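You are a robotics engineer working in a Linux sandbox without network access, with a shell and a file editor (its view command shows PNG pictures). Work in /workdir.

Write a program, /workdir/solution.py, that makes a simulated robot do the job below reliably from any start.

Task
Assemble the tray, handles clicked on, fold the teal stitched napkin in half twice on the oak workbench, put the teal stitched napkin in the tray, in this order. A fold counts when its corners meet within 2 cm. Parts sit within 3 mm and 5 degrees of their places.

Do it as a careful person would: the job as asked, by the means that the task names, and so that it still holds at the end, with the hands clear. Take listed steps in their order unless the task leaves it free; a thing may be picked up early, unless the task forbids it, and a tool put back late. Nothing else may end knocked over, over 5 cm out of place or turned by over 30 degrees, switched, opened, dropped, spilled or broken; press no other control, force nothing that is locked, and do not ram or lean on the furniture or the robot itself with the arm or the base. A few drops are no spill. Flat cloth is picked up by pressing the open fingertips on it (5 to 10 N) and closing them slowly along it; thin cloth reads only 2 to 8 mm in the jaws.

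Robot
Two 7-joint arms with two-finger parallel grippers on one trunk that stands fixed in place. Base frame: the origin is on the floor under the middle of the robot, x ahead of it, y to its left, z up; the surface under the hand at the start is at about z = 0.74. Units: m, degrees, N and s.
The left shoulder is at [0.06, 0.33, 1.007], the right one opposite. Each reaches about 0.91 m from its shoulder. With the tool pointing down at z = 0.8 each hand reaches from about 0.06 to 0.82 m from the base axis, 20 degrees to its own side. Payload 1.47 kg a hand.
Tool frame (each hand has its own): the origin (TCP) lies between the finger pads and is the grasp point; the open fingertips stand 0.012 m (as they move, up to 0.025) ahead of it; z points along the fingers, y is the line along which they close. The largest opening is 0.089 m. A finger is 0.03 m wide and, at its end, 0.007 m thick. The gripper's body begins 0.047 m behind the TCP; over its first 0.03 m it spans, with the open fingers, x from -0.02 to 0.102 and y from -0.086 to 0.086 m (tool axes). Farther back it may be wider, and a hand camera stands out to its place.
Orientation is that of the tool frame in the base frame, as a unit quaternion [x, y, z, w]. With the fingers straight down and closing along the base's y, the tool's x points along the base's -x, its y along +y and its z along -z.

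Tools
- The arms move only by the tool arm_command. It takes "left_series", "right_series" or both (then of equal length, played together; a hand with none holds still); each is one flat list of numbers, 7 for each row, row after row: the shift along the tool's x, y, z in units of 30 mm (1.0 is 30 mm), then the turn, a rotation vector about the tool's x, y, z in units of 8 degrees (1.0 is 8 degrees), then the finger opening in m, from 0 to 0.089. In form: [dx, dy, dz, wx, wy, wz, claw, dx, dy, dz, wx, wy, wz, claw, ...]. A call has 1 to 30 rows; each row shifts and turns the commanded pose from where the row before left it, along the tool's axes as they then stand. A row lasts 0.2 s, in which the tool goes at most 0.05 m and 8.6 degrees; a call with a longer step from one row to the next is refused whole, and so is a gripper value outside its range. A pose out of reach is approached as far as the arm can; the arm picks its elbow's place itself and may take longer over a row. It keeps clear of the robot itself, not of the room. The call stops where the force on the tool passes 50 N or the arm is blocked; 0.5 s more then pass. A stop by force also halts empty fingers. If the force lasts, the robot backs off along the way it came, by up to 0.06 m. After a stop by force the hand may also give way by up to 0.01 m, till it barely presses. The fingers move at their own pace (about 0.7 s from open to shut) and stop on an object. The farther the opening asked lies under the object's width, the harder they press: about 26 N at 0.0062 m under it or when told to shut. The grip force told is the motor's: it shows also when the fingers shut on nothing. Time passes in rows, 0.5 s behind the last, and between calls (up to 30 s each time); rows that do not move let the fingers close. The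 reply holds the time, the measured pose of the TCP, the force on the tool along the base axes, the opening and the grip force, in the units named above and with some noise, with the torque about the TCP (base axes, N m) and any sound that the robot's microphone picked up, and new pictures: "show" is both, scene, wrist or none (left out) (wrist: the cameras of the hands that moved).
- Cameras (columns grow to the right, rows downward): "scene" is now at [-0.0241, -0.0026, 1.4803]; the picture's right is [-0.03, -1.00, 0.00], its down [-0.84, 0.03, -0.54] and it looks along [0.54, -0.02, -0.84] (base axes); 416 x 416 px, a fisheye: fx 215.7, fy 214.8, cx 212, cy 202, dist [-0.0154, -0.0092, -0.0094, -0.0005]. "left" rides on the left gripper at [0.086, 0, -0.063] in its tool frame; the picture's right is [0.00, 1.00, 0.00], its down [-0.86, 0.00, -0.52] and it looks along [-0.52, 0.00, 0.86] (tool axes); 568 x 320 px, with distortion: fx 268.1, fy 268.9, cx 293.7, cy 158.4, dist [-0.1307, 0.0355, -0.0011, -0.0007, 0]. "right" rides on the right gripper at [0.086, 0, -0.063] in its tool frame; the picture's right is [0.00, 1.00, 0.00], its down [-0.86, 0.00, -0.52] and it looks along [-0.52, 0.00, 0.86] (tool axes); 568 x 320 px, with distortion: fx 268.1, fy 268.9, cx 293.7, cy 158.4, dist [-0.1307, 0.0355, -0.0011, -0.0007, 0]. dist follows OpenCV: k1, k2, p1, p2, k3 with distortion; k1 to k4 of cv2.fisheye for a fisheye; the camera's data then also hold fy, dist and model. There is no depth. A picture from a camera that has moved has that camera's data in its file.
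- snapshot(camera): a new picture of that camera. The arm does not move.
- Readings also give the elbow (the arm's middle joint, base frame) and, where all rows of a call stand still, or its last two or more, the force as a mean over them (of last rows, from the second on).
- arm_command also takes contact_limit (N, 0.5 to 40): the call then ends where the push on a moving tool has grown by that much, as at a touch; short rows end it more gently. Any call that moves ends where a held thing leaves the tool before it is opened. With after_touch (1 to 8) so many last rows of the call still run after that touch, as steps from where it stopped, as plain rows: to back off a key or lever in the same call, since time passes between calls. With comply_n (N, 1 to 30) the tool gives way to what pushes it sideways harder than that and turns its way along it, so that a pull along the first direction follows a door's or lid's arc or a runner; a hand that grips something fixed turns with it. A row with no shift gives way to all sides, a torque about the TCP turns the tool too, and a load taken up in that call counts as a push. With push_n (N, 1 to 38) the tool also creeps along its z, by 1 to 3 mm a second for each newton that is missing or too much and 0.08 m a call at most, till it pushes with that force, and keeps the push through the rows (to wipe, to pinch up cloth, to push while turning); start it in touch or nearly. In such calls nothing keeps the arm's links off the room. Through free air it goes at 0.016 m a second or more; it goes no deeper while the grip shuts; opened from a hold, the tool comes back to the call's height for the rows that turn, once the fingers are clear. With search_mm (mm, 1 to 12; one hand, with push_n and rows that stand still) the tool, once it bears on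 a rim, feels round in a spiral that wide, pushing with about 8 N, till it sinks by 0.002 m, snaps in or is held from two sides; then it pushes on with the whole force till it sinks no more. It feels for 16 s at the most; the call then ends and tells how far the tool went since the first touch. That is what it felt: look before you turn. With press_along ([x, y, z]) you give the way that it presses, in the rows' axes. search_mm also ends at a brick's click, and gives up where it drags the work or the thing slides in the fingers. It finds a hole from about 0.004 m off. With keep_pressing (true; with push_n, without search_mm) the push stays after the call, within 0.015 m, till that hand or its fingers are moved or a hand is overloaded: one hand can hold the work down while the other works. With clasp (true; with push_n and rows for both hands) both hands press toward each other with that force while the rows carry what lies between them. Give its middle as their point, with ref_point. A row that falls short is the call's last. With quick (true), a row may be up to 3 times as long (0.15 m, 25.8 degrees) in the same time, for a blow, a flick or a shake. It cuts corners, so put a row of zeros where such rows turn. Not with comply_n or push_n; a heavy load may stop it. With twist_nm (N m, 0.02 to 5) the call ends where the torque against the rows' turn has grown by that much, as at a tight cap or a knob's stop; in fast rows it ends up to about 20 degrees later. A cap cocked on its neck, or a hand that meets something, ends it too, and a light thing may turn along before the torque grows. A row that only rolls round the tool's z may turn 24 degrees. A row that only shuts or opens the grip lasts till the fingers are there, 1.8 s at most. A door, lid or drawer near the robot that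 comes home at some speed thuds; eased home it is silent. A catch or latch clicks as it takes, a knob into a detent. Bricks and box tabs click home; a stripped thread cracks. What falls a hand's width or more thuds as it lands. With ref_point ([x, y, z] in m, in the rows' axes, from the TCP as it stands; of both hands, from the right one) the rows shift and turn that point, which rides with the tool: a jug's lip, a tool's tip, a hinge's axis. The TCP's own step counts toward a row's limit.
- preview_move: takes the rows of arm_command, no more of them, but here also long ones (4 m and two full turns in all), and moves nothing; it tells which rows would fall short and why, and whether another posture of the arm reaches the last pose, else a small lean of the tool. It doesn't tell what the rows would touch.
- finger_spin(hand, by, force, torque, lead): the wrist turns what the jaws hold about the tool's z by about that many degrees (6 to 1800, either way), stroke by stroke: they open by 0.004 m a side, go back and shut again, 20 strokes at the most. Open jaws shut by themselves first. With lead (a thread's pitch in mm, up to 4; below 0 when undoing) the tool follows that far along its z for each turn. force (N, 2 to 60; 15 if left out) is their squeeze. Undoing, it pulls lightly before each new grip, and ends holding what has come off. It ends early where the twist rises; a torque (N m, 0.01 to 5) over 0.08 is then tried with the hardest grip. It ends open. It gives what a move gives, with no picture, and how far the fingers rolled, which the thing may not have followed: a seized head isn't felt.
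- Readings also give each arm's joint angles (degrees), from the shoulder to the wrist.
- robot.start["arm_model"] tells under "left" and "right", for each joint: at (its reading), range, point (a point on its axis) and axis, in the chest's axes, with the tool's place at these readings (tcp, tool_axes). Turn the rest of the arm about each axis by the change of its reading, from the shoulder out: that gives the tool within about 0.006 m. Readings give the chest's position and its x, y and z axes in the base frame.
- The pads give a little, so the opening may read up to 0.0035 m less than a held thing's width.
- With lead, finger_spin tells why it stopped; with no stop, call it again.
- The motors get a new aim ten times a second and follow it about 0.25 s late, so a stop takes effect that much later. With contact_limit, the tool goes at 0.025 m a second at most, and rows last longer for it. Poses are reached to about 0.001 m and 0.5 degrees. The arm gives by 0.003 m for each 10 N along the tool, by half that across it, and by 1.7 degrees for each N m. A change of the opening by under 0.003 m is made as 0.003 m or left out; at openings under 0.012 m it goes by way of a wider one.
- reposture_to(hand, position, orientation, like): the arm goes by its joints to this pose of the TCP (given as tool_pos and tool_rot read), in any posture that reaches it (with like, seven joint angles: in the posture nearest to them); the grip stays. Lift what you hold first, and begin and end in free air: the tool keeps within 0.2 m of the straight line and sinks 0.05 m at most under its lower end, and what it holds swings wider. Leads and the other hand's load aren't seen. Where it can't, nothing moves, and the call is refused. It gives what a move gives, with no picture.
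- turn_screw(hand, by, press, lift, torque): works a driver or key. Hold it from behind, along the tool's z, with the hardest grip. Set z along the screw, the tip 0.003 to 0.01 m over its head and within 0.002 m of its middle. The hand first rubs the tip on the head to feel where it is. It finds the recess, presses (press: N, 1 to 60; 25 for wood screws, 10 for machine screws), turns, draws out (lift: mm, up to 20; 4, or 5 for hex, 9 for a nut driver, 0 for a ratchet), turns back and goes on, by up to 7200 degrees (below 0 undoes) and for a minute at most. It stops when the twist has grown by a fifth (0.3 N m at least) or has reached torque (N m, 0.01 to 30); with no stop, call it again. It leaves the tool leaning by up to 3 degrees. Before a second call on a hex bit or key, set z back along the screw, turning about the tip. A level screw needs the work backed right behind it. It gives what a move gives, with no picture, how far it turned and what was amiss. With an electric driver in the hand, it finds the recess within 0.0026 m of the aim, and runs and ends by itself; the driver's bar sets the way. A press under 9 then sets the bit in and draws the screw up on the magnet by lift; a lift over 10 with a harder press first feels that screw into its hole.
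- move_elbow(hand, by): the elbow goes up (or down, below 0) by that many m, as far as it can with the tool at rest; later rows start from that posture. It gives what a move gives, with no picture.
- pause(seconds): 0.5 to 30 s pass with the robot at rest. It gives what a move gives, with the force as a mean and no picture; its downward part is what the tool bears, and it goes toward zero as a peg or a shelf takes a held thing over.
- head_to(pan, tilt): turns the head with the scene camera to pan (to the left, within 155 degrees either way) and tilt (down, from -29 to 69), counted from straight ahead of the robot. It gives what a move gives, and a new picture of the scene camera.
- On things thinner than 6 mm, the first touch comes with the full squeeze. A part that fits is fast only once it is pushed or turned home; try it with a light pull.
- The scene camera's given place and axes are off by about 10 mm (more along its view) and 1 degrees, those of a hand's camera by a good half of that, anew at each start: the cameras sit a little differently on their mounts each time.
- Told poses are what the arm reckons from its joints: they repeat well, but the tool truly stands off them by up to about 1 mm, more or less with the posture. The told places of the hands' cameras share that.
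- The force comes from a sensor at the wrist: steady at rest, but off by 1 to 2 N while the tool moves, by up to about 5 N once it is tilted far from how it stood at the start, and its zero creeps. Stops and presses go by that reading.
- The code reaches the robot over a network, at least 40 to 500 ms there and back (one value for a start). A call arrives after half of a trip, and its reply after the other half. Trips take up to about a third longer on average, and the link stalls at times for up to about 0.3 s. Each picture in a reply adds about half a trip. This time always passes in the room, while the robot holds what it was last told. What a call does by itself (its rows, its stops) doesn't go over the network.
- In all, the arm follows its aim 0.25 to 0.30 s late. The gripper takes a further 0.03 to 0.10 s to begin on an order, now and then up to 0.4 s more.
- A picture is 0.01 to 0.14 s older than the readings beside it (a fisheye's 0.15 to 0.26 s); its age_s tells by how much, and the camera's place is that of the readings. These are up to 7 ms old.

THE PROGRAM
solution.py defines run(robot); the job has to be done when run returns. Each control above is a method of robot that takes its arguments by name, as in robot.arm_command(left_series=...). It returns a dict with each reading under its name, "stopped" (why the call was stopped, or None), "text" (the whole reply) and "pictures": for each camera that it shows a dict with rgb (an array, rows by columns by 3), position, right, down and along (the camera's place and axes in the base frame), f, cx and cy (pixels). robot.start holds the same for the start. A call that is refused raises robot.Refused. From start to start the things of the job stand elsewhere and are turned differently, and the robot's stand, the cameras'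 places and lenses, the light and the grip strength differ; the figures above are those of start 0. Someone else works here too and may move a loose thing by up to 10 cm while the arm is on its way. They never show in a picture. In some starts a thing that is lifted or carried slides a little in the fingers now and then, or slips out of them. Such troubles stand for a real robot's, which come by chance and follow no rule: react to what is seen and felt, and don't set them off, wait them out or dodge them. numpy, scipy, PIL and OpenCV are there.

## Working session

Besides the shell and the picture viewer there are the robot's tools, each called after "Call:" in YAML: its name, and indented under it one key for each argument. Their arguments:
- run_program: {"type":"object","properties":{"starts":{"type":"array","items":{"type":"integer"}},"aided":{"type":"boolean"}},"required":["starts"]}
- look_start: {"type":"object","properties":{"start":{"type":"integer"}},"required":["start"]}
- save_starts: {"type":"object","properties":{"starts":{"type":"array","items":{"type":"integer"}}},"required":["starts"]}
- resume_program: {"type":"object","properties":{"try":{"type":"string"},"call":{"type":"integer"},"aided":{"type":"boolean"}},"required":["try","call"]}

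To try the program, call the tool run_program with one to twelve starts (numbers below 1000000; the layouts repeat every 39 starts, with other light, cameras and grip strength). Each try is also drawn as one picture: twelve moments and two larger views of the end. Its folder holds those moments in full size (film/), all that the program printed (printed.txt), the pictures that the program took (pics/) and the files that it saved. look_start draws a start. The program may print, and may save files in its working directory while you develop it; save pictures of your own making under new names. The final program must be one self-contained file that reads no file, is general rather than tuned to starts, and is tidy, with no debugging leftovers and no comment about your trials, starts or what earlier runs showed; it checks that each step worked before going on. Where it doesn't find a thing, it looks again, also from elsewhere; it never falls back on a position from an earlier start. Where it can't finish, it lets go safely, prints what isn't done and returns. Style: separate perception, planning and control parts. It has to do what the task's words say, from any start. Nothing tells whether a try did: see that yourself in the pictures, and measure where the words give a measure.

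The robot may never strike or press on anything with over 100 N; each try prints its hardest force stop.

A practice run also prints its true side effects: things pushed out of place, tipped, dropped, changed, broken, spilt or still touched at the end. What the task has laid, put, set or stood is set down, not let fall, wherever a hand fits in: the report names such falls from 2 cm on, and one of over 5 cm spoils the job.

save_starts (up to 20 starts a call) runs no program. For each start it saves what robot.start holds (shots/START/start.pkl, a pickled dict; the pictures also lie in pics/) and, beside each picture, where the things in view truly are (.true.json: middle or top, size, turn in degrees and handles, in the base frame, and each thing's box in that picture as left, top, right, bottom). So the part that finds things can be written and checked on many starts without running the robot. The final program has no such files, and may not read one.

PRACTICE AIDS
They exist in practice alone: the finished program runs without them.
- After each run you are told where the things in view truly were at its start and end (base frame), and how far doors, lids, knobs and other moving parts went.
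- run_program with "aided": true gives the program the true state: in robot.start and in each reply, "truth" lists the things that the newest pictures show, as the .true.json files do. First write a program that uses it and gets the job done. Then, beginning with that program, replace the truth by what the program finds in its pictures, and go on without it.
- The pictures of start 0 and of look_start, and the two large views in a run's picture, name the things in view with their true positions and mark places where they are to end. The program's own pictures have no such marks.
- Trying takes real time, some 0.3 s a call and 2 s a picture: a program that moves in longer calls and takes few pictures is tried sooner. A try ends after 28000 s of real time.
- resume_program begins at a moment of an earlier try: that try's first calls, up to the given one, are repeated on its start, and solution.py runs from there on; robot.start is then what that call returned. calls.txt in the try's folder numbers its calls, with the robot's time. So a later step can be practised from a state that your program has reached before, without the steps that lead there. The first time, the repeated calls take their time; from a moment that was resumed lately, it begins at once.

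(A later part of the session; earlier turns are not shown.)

```bash
cd /workdir; grep -v "^\[[0-9 ]*\] *\. " runs/072_start1023/log.txt | cut -c1-170 | sed -n '1,200p' | grep -E "Mishap|fit_standing|is_home|plan_fitting|thread|lower|sound|entry" | sed -n '1,75p'
```

```text
[44 94] Mishap: a handle slipped out of the fingers.
[74 154] < fit_standing_side share 1.00 [638.1, -217.3, 745.9] yaw 0.1 tilt 0.0 err [0.1, -1.3, -0.1] true yaw 0.0 tilt 0 (0.1s)
[74 154] < is_home False plain side [-190.7, 83.0, -4.1] yaw -90.0 tilt 0.0 (0.0s)
[74 154] < plan_fitting plain side tip [-0.0, 0.0, 16.3] lean 16 tilt 0 spare 25 roll -12 71 goal [720.6, -33.1, 789.8] (0.1s)
[82 170] < sound -0.9 (0.0s)
[83 172] > lower [-0.0, -0.5, 10.8] rot [-0.01 -0.1   0.14]
[85 175] < lower off [0.4, -0.6, -0.2] tq [-0.11, 0.13, -0.09] (0.0s)
[91 181] < fit_standing_side share 1.00 [722.1, -27.7, 749.7] yaw 90.3 tilt 0.0 err [0.1, -1.7, -0.3] true yaw 90.0 tilt 0 (0.1s)
[91 181] < is_home True plain side [-1.2, -0.2, -0.0] yaw 0.1 tilt 0.0 (0.0s)
[95 188] < fit_standing_side share 1.00 [638.0, -309.1, 745.7] yaw 0.1 tilt 0.0 err [0.0, -1.1, -0.3] true yaw 0.0 tilt 0 (0.1s)
[95 188] < is_home False plain side [282.4, 81.4, -4.1] yaw 90.0 tilt 0.0 (0.0s)
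[95 188] < plan_fitting plain side tip [0.0, 0.0, 12.2] lean 0 tilt 0 spare 143 roll -2 59 goal [555.9, -26.9, 786.4] (0.2s)
[103 203] < sound 3.6 (0.0s)
[104 204] > lower [-0.2, 0.6, 10.2] rot [0.37 0.11 0.1 ]
[106 208] < lower off [0.5, 0.6, -0.1] tq [-0.01, 0.07, -0.03] (0.0s)
[112 214] < fit_standing_side share 0.98 [555.9, -25.6, 750.2] yaw 90.2 tilt 0.0 err [0.9, -1.6, 0.2] true yaw 90.0 tilt 0 (0.1s)
[112 214] < is_home True plain side [-0.6, -0.1, 0.0] yaw -180.0 tilt 0.1 (0.0s)
[116 221] < fit_standing_side share 0.93 [638.5, -171.0, 746.2] yaw 0.1 tilt 0.0 err [0.5, -1.0, 0.2] true yaw 0.0 tilt 0 (0.1s)
[116 221] < is_home False notched side [0.8, 228.1, -4.1] yaw 180.0 tilt 0.1 (0.0s)
[116 221] < plan_fitting notched side tip [0.0, 0.0, 12.2] lean 0 tilt 0 spare 28 roll -15 -34 goal [638.8, 57.1, 786.8] (0.1s)
[121 229] < plan_entry [0.0, -0.3, 0.0] -0.61 (0.0s)
[124 235] < sound 0.3 (0.0s)
[126 238] > thread [0.5, -0.6, 40.1] rot [ 0.28 -0.08 -0.56]
[128 247] > lower [0.3, 0.3, 10.2] rot [ 0.28 -0.08 -0.56]
[130 250] < lower off [0.5, 0.8, -0.4] tq [0.06, 0.07, 0.09] (0.0s)
[130 250] < thread off [0.5, 0.8, -0.4] tq [0.06, 0.07, 0.09] (0.0s)
[136 256] < fit_standing_side share 0.94 [640.0, 57.0, 750.2] yaw 0.0 tilt 0.0 err [1.0, -2.0, 0.2] true yaw 0.0 tilt 0 (0.1s)
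[136 256] < is_home True notched side [-0.7, -0.1, 0.1] yaw 180.0 tilt 0.1 (0.0s)
[140 262] < fit_standing_side share 0.94 [638.2, -263.2, 746.2] yaw 0.1 tilt 0.0 err [0.2, -1.2, 0.2] true yaw 0.0 tilt 0 (0.1s)
[140 262] < is_home False notched side [-1.2, -154.0, -4.2] yaw 0.1 tilt 0.1 (0.0s)
[140 262] < plan_fitting notched side tip [0.0, 0.0, 12.2] lean 0 tilt 0 spare 104 roll -6 -21 goal [639.3, -109.1, 786.9] (0.1s)
[145 270] < plan_entry [-0.0, -0.0, 0.0] 0.00 (0.0s)
[148 276] < sound -0.7 (0.0s)
[149 277] > thread [0.5, -0.1, 40.8] rot [0.51 0.01 0.15]
[160 306] < thread off [0.3, -0.3, 13.6] tq [0.12, 0.05, -0.01] (0.1s)
[164 312] < sound -0.3 (0.0s)
[166 315] > thread [-1.7, 0.0, 40.5] rot [ 0.06 -0.11 -0.19]
[173 336] < thread off [-1.5, 0.9, 13.8] tq [0.16, -0.01, 0.0] (0.0s)
[177 343] < sound -0.3 (0.0s)
[178 344] > thread [1.2, -0.6, 39.8] rot [-0.06  0.01 -0.31]
[184 364] < thread off [1.7, 0.6, 16.8] tq [0.1, -0.01, 0.01] (0.0s)
[186 366] > thread [-0.2, -1.3, 39.5] rot [-0.06  0.01 -0.31]
[193 387] < thread off [-0.0, 0.1, 13.5] tq [0.12, 0.07, -0.01] (0.0s)
[197 393] < sound -0.6 (0.0s)
[199 396] > thread [-0.6, 1.8, 40.1] rot [0.4  0.47 0.04]
[210 425] < thread off [-0.9, 0.2, 13.5] tq [0.17, 0.03, 0.01] (0.1s)
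[214 431] < sound 0.0 (0.0s)
[215 432] > thread [-2.9, -0.1, 39.8] rot [-0.17  0.35 -0.08]
[222 453] < thread off [-2.7, 0.8, 16.9] tq [0.15, -0.02, 0.03] (0.0s)
[224 456] > thread [3.3, 0.2, 39.6] rot [-0.06  0.01  0.04]
[231 476] < thread off [3.6, 1.5, 16.7] tq [0.14, 0.07, -0.02] (0.0s)
[233 479] > thread [0.1, -2.8, 39.6] rot [-0.06  0.01  0.04]
[242 503] < thread off [-0.0, 1.1, 13.5] tq [0.17, 0.07, -0.01] (0.1s)
[246 510] < sound -0.2 (0.0s)
[248 512] > thread [0.4, 2.7, 40.5] rot [ 0.17 -0.33  0.04]
[255 533] < thread off [-0.2, 3.8, 17.1] tq [0.11, 0.3, -0.08] (0.1s)
[256 534] Mishap: a notched side did not go home.
[264 549] < fit_standing_side share 0.96 [723.1, -26.1, 750.1] yaw 90.1 tilt 0.0 err [0.1, -1.1, 0.1] true yaw 90.0 tilt 0 (0.1s)
[264 549] < is_home True plain side [0.5, -0.6, -0.0] yaw -0.0 tilt 0.1 (0.0s)
[268 553] < fit_standing_side share 0.94 [556.3, -26.5, 750.2] yaw -89.9 tilt 0.0 err [0.3, -0.5, 0.2] true yaw 90.0 tilt 0 (0.1s)
[268 553] < is_home True plain side [0.4, -0.3, 0.0] yaw 0.1 tilt 0.1 (0.0s)
[272 560] < fit_standing_side share 0.97 [640.0, 56.5, 750.3] yaw -179.7 tilt 0.0 err [1.0, -1.5, 0.3] true yaw 0.0 tilt 1 (0.1s)
[272 560] < is_home True notched side [-0.4, 0.4, 0.1] yaw 0.2 tilt 0.1 (0.0s)
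[276 566] < fit_standing_side share 0.97 [412.2, -205.4, 740.3] yaw 0.1 tilt 0.0 err [0.2, -1.4, 0.3] true yaw 0.0 tilt 0 (0.1s)
[276 566] < is_home False notched side [-227.6, -96.0, -10.2] yaw 0.0 tilt 0.1 (0.0s)
[276 566] < plan_fitting notched side tip [0.0, 0.0, 12.2] lean 0 tilt 0 spare 103 roll -19 -21 goal [639.8, -109.1, 787.0] (0.1s)
[281 574] < plan_entry [-0.0, 0.0, 0.0] 0.00 (0.0s)
[284 580] < sound -0.5 (0.0s)
[287 584] > thread [-0.0, -0.6, 40.5] rot [ 0.06 -0.01 -0.03]
[294 605] < thread off [-0.5, 1.3, 13.8] tq [0.15, 0.13, -0.01] (0.1s)
[298 611] < sound -0.0 (0.0s)
[299 613] > thread [-1.4, 0.0, 40.3] rot [ 0.29 -0.01  0.31]
[306 634] < thread off [-0.9, 2.0, 13.8] tq [0.15, 0.11, -0.04] (0.0s)
[310 641] < sound -0.3 (0.0s)
[311 642] > thread [1.7, -0.4, 39.9] rot [-0.05 -0.13 -0.15]
```

```bash
cd /workdir; grep -v "^\[[0-9 ]*\] *\. " runs/072_start1023/log.txt | cut -c1-170 | sed -n '1,28p'; echo ...; grep -v "^\[[0-9 ]*\] *\. " runs/072_start1023/log.txt | cut -c1-150 | sed -n '/^\[623 /,$p' | head -50; sed -n '/^\[149 /,/^\[161 /p' runs/072_start1023/log.txt | cut -c1-170; cat dev/sq2.py
```

```text
[12 24] < calibrate [-2.6, -1.3, 2.8] [-0.16 -0.09 -0.65] share 0.96 err [0.6, -1.3, 0.2] true yaw -90.0 tilt 0 yaw 0.12 (4.9s)
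[18 45] < calibrate [0.2, 0.0, 4.0] [ 0.56 -0.3   0.13] share 0.97 err [0.2, 0.9, 1.1] true yaw -90.0 tilt 0 yaw 0.10 (3.3s)
[26 59] < fit_tray share 0.93 d [-0.4, -0.5, -0.1] 0.10 err [0.1, -1.7, 0.1] true yaw -90.0 tilt 0 (0.1s)
[26 59] < find_handle [695.2, -116.3, 761.2] yaw 114.1 tilt 101.3 err [0.1, -1.6, -0.4] true yaw -66.0 tilt 97 (1.6s)
[36 76] < survey None (11.9s)
[36 76] < plan_loose_grasp True w 44.0 op 64.0 tip [0.0, 5.9, 8.2] z [0.   0.98 0.2 ] roll 5 (0.6s)
[40 82] < fit_tray share 0.96 d [0.0, -0.2, -0.1] 0.11 err [0.1, -1.9, 0.0] true yaw -90.0 tilt 0 (0.1s)
[40 82] < find_handle [695.2, -116.2, 761.5] yaw 114.0 tilt 102.3 err [0.2, -1.5, -0.3] true yaw -66.0 tilt 97 (2.0s)
[40 82] < plan_loose_grasp True w 44.0 op 64.0 tip [0.0, 5.9, 8.3] z [0.   0.98 0.21] roll 5 (0.5s)
[43 90] < plan_spot [420.0, -60.0, 740.0] (0.0s)
[44 94] Mishap: a handle slipped out of the fingers.
[44 94] < plan_loose_grasp True w 44.0 op 64.0 tip [0.0, -0.3, 7.0] z [0.   1.   0.08] roll -64 (0.6s)
[48 100] < find_handle [567.5, -88.6, 762.1] yaw 48.7 tilt 101.8 err [0.2, -2.1, 0.5] true yaw -130.0 tilt 97 (1.7s)
[52 106] < fit_tray share 0.88 d [-0.6, 0.4, -0.1] 0.16 err [-0.4, -1.5, -0.1] true yaw -90.0 tilt 0 (0.1s)
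[52 106] < find_handle [567.4, -88.7, 762.4] yaw 50.1 tilt 102.4 err [-0.0, -2.3, 0.5] true yaw -130.0 tilt 97 (1.0s)
[52 106] < plan_loose_grasp True w 44.0 op 64.0 tip [0.0, 5.9, 8.3] z [0.   0.98 0.22] roll -66 (0.6s)
[55 115] < plan_spot [420.0, -60.0, 739.9] (0.0s)
[60 124] < fit_handle cost 80 share 0.87 d [-0.6, 2.7, 1.5] [3.38, 1.44, 1.27] err [0.0, -0.6, 0.2] true yaw -179.0 tilt 50
[65 133] < plan_spot [420.0, -60.0, 739.9] (0.0s)
[74 154] < fit_standing_side share 1.00 [638.1, -217.3, 745.9] yaw 0.1 tilt 0.0 err [0.1, -1.3, -0.1] true yaw 0.0 tilt 0 (0.1s)
[74 154] < is_home False plain side [-190.7, 83.0, -4.1] yaw -90.0 tilt 0.0 (0.0s)
[74 154] < plan_fitting plain side tip [-0.0, 0.0, 16.3] lean 16 tilt 0 spare 25 roll -12 71 goal [720.6, -33.1, 789.8] (0.1s)
[79 165] < fit_tray share 0.99 d [1.5, -0.1, -0.2] 0.17 err [1.1, -1.6, -0.2] true yaw -90.0 tilt 0 (0.1s)
[82 170] < sound -0.9 (0.0s)
[83 172] > lower [-0.0, -0.5, 10.8] rot [-0.01 -0.1   0.14]
[85 175] < lower off [0.4, -0.6, -0.2] tq [-0.11, 0.13, -0.09] (0.0s)
[91 181] < fit_tray share 0.97 d [-0.2, -0.1, -0.0] 0.14 err [0.9, -1.7, -0.3] true yaw -90.0 tilt 0 (0.1s)
[91 181] < fit_standing_side share 1.00 [722.1, -27.7, 749.7] yaw 90.3 tilt 0.0 err [0.1, -1.7, -0.3] true yaw 90.0 tilt 0 (0.1s)
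...
[623 1329] Mishap: a notched side did not go home.
[623 1329] < plan_spot [410.0, -205.0, 740.1] (0.0s)
[631 1344] < fit_tray share 0.91 d [-0.8, 0.2, -0.1] 0.21 err [0.6, -2.3, -0.0] true yaw -90.0 tilt 0 (0.1s)
[631 1344] < fit_standing_side share 0.97 [722.4, -25.3, 750.0] yaw 90.1 tilt 0.0 err [0.4, -1.3, -0.0] true yaw 90.0 tilt 0 (0.1s)
[631 1344] < is_home True plain side [-0.3, 0.2, 0.1] yaw -0.1 tilt 0.1 (0.0s)
[635 1348] < fit_tray share 0.96 d [-0.2, 0.5, -0.0] 0.10 err [0.4, -1.8, -0.0] true yaw -90.0 tilt 0 (0.1s)
[635 1348] < fit_standing_side share 0.96 [555.2, -25.1, 749.9] yaw -90.0 tilt 0.0 err [0.2, -1.1, -0.1] true yaw 90.0 tilt 1 (0.1s)
[635 1348] < is_home True plain side [0.2, -1.2, -0.1] yaw -0.1 tilt 0.1 (0.0s)
[639 1354] < fit_tray share 0.93 d [-0.2, -0.2, 0.3] 0.21 err [0.2, -1.9, 0.2] true yaw -90.0 tilt 0 (0.1s)
[639 1354] < fit_standing_side share 0.97 [639.2, 58.0, 750.2] yaw -179.9 tilt 0.0 err [0.2, -2.0, 0.2] true yaw 0.0 tilt 1 (0.1s)
[639 1354] < is_home True notched side [-0.3, 0.1, 0.1] yaw -0.1 tilt 0.1 (0.0s)
[643 1360] < fit_standing_side share 0.98 [410.7, -205.7, 740.2] yaw 0.1 tilt 0.0 err [0.7, -0.7, 0.2] true yaw 0.0 tilt 0 (0.1s)
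[643 1360] < is_home False notched side [-229.2, -96.9, -10.4] yaw -0.1 tilt 0.1 (0.0s)
[643 1360] < plan_fitting notched side tip [0.0, 0.0, 12.2] lean 0 tilt 0 spare 103 roll -19 -21 goal [639.5, -107.9, 787.0] (0.0s)
[648 1368] < fit_tray share 0.78 d [0.2, -0.3, -0.0] 0.22 err [0.4, -2.2, 0.2] true yaw -90.0 tilt 0 (0.4s)
[648 1368] < plan_entry [0.0, -0.0, 0.0] 0.00 (0.0s)
[651 1374] < sound -0.3 (0.0s)
[653 1377] > thread [-0.5, -0.5, 39.2] rot [-0.29 -0.05  0.13]
[660 1398] < slide_in False slot [-0.  1. -0.] (0.0s)
[660 1398] < thread off [0.0, 0.8, 13.6] tq [0.19, 0.1, 0.0] (0.0s)
[664 1404] < sound -0.1 (0.0s)
[665 1406] > thread [-1.5, 0.3, 40.1] rot [-0.06 -0.05  0.13]
[672 1427] < slide_in False slot [-0.  1. -0.] (0.0s)
[672 1427] < thread off [-1.7, 0.6, 13.9] tq [0.1, 0.11, -0.02] (0.0s)
[676 1434] < sound -0.1 (0.0s)
[677 1435] > thread [1.7, 0.3, 39.8] rot [ 0.17  0.41 -0.33]
[684 1456] < slide_in False slot [-0.  1. -0.] (0.0s)
[684 1456] < thread off [2.2, 1.2, 17.0] tq [0.11, 0.02, 0.05] (0.0s)
[686 1458] > thread [-0.3, -1.8, 40.1] rot [ 0.06  0.18 -0.22]
[690 1471] < slide_in True slot [-0.  1. -0.] (0.0s)
[696 1486] < slide_in False slot [-0.  1. -0.] (0.0s)
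[696 1486] < thread off [-0.3, -2.5, 13.7] tq [0.14, 0.13, -0.08] (0.0s)
[700 1492] < sound -0.2 (0.0s)
[701 1494] > thread [-0.3, 1.4, 40.3] rot [ 0.28 -0.05  0.13]
[708 1514] < slide_in False slot [-0.  1. -0.] (0.0s)
[708 1514] < thread off [-0.2, 2.3, 16.8] tq [0.04, 0.2, 0.01] (0.0s)
[710 1517] > thread [-2.6, 0.7, 39.4] rot [ 0.28 -0.05 -0.45]
[712 1521] < thread off [-2.7, 0.8, 33.4] tq [0.06, 0.24, -0.04] (0.0s)
[714 1524] > thread [3.1, 0.0, 40.4] rot [-0.29  0.07  0.13]
[722 1545] < slide_in False slot [-0.  1. -0.] (0.0s)
[722 1545] < thread off [3.4, 0.8, 20.4] tq [0.04, 0.07, -0.04] (0.1s)
[726 1551] < sound 3.3 (0.0s)
[728 1554] > thread [-0.5, -3.1, 40.3] rot [-0.29  0.07  0.13]
[733 1568] < slide_in True slot [-0.  1. -0.] (0.0s)
[736 1573] > lower [-0.7, -4.5, 10.0] rot [0.06 0.07 0.13]
[739 1578] < slide_in True rim [-0.  1. -0.] (0.0s)
[741 1581] < lower off [0.4, -2.8, 0.1] tq [0.03, 0.14, 0.01] (0.0s)
[741 1581] < thread off [0.4, -2.8, 0.1] tq [0.03, 0.14, 0.01] (0.1s)
[747 1587] < fit_tray share 0.88 d [-0.7, -3.0, -0.0] 0.43 err [-0.3, -1.2, 0.2] true yaw -90.0 tilt 0 (0.1s)
[747 1587] < fit_standing_side share 0.96 [640.2, -111.6, 750.2] yaw 0.4 tilt 0.0 err [1.2, -1.6, 0.2] true yaw 0.0 tilt 0 (0.1s)
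[149 277]   . arm_c  r[640.3,-110.0,827.9] F[0.0,-0.7,-0.4] w6.0 J[20,37,1,88,0,54,21] 
[149 277] > thread [0.5, -0.1, 40.8] rot [0.51 0.01 0.15]
[150 284]   . arm_c {'contact_limit': 2.5} r[639.8,-109.4,804.1] F[0.0,-0.8,0.4] w6.0 J[20,39,1,90,-1,51,21] 
[151 286]   . arm_c {'contact_limit': 2.5} r[639.6,-109.3,802.9] F[-0.5,-0.7,-0.1] w6.0 J[20,39,1,90,-1,51,21] stopped in row 4 (right hand): the force on the tool change
[152 287]   . arm_c {'push_n': 3} r[639.6,-109.1,802.5] F[-2.2,-1.3,2.7] w6.0 J[20,39,1,90,-1,50,21] 
[153 289]   . arm_c {'push_n': 3} r[639.7,-108.9,802.4] F[-2.2,-2.2,2.3] w6.0 J[20,39,1,90,-1,50,21] 
[154 292]   . arm_c {'push_n': 3} r[639.9,-110.8,800.9] F[-1.2,1.0,3.6] w6.0 J[20,39,1,90,0,50,21] 
[154 292] < slide_in True slot [-0.  1. -0.] (0.0s)
[155 293]   . arm_c {'contact_limit': 2.5} r[639.9,-110.8,800.9] F[-0.3,0.4,0.7] w6.0 J[20,39,1,90,-1,50,21] stopped in row 4 (right hand): the force on the tool changed 
[156 295]   . arm_c {'push_n': 3} r[640.0,-111.0,800.9] F[-2.5,1.2,4.0] w6.0 J[20,39,1,90,-1,51,21] 
[157 297]   . arm_c {'push_n': 3} r[640.0,-110.9,800.9] F[-1.4,-0.8,3.2] w6.0 J[20,39,1,90,-1,51,21] 
[158 300]   . arm_c {'push_n': 3} r[639.9,-111.1,800.7] F[-0.6,2.5,1.6] w6.0 J[20,39,1,90,0,50,21] 
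[159 303]   . arm_c {'push_n': 3} r[640.4,-108.3,800.8] F[-1.0,-2.5,3.1] w6.0 J[20,40,1,89,-1,51,21] 
[160 306]   . arm_c {'push_n': 3} r[640.0,-110.2,800.7] F[-1.0,1.3,2.8] w6.0 J[20,39,1,89,-1,51,21] 
[160 306] < slide_in False slot [-0.  1. -0.] (0.0s)
[160 306] < thread off [0.3, -0.3, 13.6] tq [0.12, 0.05, -0.01] (0.1s)
[161 307]   . arm_c  r[640.7,-111.4,826.1] F[0.0,-0.6,-0.5] w6.0 J[20,37,1,88,-1,54,21] 
import sys,glob,cv2,numpy as np,os
d=sys.argv[1]; ims=[]
for k in sys.argv[2:]:
    f=glob.glob(f'/workdir/runs/{d}/pics/{int(k):03d}_*.png')[0]; im=cv2.imread(f); im=cv2.resize(im,(568,320))[:,70:498]; im=np.clip(im*(215/np.percentile(im,95)),0,255).astype(np.uint8)
    cv2.putText(im,k,(2,14),0,0.5,(0,255,0),1); ims.append(im)
while len(ims)%3: ims.append(ims[0]*0)
cv2.imwrite('/workdir/dev/v.png',np.vstack([np.hstack(ims[r:r+3]) for r in range(0,len(ims),3)]))
```

```bash
cd /workdir; ls runs/072_start1023/pics | grep png | sed -n '25,75p' | tr '\n' ' '; grep -n "^def plan_entry" -A16 src/40_plan.py; grep -v "^\[[0-9 ]*\] *\. " runs/072_start1023/log.txt | cut -c1-150 | sed -n '/^\[747 /,$p' | head -40; grep -h "thread off" runs/06[0-9]*/log.txt runs/072*/log.txt | grep -v 1023 | awk -F'[][]' '{split($4,a,","); printf "%d\n", a[3]+0.5}' | sort -n | uniq -c | tr '\n' ';'
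```

```text
076_left.png 077_right.png 092_right.png 094_right.png 1003_scene.png 1006_right.png 1008_right.png 100_right.png 1010_right.png 1012_right.png 1014_right.png 1016_right.png 111_right.png 113_right.png 116_right.png 118_right.png 124_right.png 135_right.png 137_right.png 139_right.png 142_right.png 147_right.png 162_right.png 164_right.png 167_right.png 169_right.png 174_right.png 304_right.png 306_right.png 308_right.png 310_right.png 312_right.png 315_right.png 317_right.png 319_right.png 324_right.png 435_right.png 437_right.png 439_right.png 441_right.png 443_right.png 445_right.png 447_right.png 449_right.png 454_right.png 558_right.png 560_right.png 562_right.png 564_right.png 566_right.png 568_right.png 168:def plan_entry(kit, goal):
169-    """A notched side's pose over its place, shifted and turned to meet the slots of the plain sides as they stand."""
170-    slots = [min(wall.pose([[-Kit.WALL_AT, 0, 0], [Kit.WALL_AT, 0, 0]]), key=lambda slot: length(slot - goal.p))
171-             for wall in kit.sides[:2]]
172-    rear, front = sorted(slots, key=lambda slot: slot @ goal.R[:, 0])
173-    return Pose(at_level((rear + front) / 2, goal.p[2]), turn(Z, heading(front - rear)))
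174-
175-
176-def holds(part):
177-    """Pairs of faces by which a part can be gripped: their middle, half extent, direction and distance (mm)."""
178-    if part.kind == "handle":
179-        return [(7 * Z, (0, 4.5, 6.5), X, 44), (17.7 * Z, (9, 0.3, 0), Z, 35.5), (7 * Z, (9, 0, 6), Y, 10)]
180-    return ([(17 * Z + x * X, (9, 2.5, 0), Z, 34) for x in (0, -72, 72)]
181-            + [(z * Z + x * X, (9, 0, 7), Y, 6) for x in (0, -45, 45) for z in (8, 26)])
182-
183-
184-def can_be_passed_on(part, closing, axes, centre):
[747 1587] < fit_tray share 0.88 d [-0.7, -3.0, -0.0] 0.43 err [-0.3, -1.2, 0.2] true yaw -90.0 tilt 0 (0.1s)
[747 1587] < fit_standing_side share 0.96 [640.2, -111.6, 750.2] yaw 0.4 tilt 0.0 err [1.2, -1.6, 0.2] true yaw 0.0 tilt 0 (0.1s)
[747 1587] < is_home True notched side [0.9, -0.4, -0.1] yaw -0.1 tilt 0.1 (0.0s)
[747 1587] < fit_sides None (18.7s)
[753 1594] < find_handle [652.2, -142.8, 757.4] yaw -64.5 tilt 103.5 err [0.1, -1.6, -0.8] true yaw -64.0 tilt 101 (1.2s)
[757 1600] < find_handle [420.6, -61.8, 740.2] yaw -180.0 tilt 0.1 err [0.6, -1.8, 0.2] true yaw 180.0 tilt 0 (1.4s)
[757 1600] < plan_fitting handle tip [0.0, 0.0, 2.9] lean 0 tilt 0 spare 28 roll -37 -33 goal [638.1, 54.8, 801.4] (0.0s)
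[762 1610] < fit_tray share 0.92 d [1.2, 0.1, 0.1] 0.46 err [0.9, -1.1, 0.3] true yaw -90.0 tilt 0 (0.1s)
[765 1615] < sound 2.4 (0.0s)
[766 1617] > lower [0.1, -0.2, 23.4] rot [-0.05 -0.45 -0.23]
[769 1622] < slide_in True rim [-1. -0.  0.] (0.0s)
[774 1634] < slide_in True rim [ 0. -1.  0.] (0.0s)
[776 1637] < lower off [-1.2, -0.1, 1.4] tq [0.03, 0.15, -0.01] (0.0s)
[778 1639] ODD {'heard': 'snap'} {'push_n': 21}
[785 1649] < fit_tray share 0.84 d [-0.3, -0.2, -0.0] 0.24 err [0.6, -1.3, 0.3] true yaw -90.0 tilt 0 (0.1s)
[785 1649] < find_handle [639.0, 54.7, 773.9] yaw 0.2 tilt 1.3 err [0.2, -1.7, -0.1] true yaw -180.0 tilt 1 (1.4s)
[789 1656] < find_handle [652.4, -142.9, 755.9] yaw -64.8 tilt 102.8 err [0.2, -0.8, -2.1] true yaw -64.0 tilt 101 (1.4s)
[789 1656] < plan_fitting None (0.0s)
[789 1656] < plan_loose_grasp False w 35.5 op 55.5 tip [0.3, -1.5, 17.7] z [ 0.17 -0.99  0.  ] roll 96 (1.2s)
[792 1666] < plan_spot [395.0, -85.0, 740.3] (0.0s)
[800 1680] < find_handle [412.0, -85.0, 748.2] yaw -89.8 tilt 102.4 err [0.4, -2.0, 0.4] true yaw -90.0 tilt 97 (1.6s)
[800 1680] < plan_fitting None (0.0s)
[800 1680] < plan_loose_grasp True w 44.0 op 64.0 tip [0.0, -6.7, 8.5] z [ 0.   -0.98  0.21] roll -35 (0.6s)
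[803 1689] < plan_spot [395.0, -85.0, 740.3] (0.0s)
[808 1699] < fit_handle cost 47 share 0.91 d [0.1, -3.2, 1.0] [-3.23, -0.55, 0.31] err [0.8, -0.5, -0.3] true yaw -180.0 tilt 50
[813 1709] < plan_spot [395.0, -85.0, 740.3] (0.0s)
[822 1728] < find_handle [394.5, -86.2, 740.2] yaw 0.1 tilt 0.5 err [0.6, -1.1, 0.2] true yaw -180.0 tilt 0 (1.3s)
[822 1728] < plan_fitting handle tip [0.0, 0.0, 2.9] lean 0 tilt 0 spare 103 roll -36 -20 goal [640.0, -111.2, 801.7] (0.0s)
[827 1739] < fit_tray share 0.84 d [0.2, -0.2, -0.1] 0.29 err [0.8, -1.5, 0.1] true yaw -90.0 tilt 0 (0.1s)
[830 1744] < sound -0.2 (0.0s)
[831 1746] > lower [0.2, 0.1, 24.3] rot [ 0.06 -0.    0.05]
[835 1753] < lower off [1.0, 0.6, 1.3] tq [-0.01, 0.18, 0.0] (0.0s)
[837 1756] ODD {'heard': 'snap'} {'push_n': 21}
[844 1764] < fit_tray share 0.86 d [-0.2, 0.3, -0.0] 0.19 err [-0.3, -2.1, 0.1] true yaw -90.0 tilt 0 (0.1s)
[844 1764] < find_handle [640.5, -110.4, 773.3] yaw -179.8 tilt 1.1 err [-0.2, -0.7, -0.7] true yaw -180.0 tilt 0 (1.3s)
[844 1764] < fit_handles None (12.8s)
[851 1779] O [619, 286] 18.8 [257, 252] 0.92
[859 1792] O [453, 227] 1.1 [256, 252] 0.93
[872 1825] RESULT1 [[3, -1], [0, -1]] w [3.2, 1.6]
[875 1834] O [386, 227] -0.3 [131, 254] 0.92
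    107 0;      1 1;      1 4;      1 5;     32 14;     34 17;      1 20;      2 33;      9 34;
```

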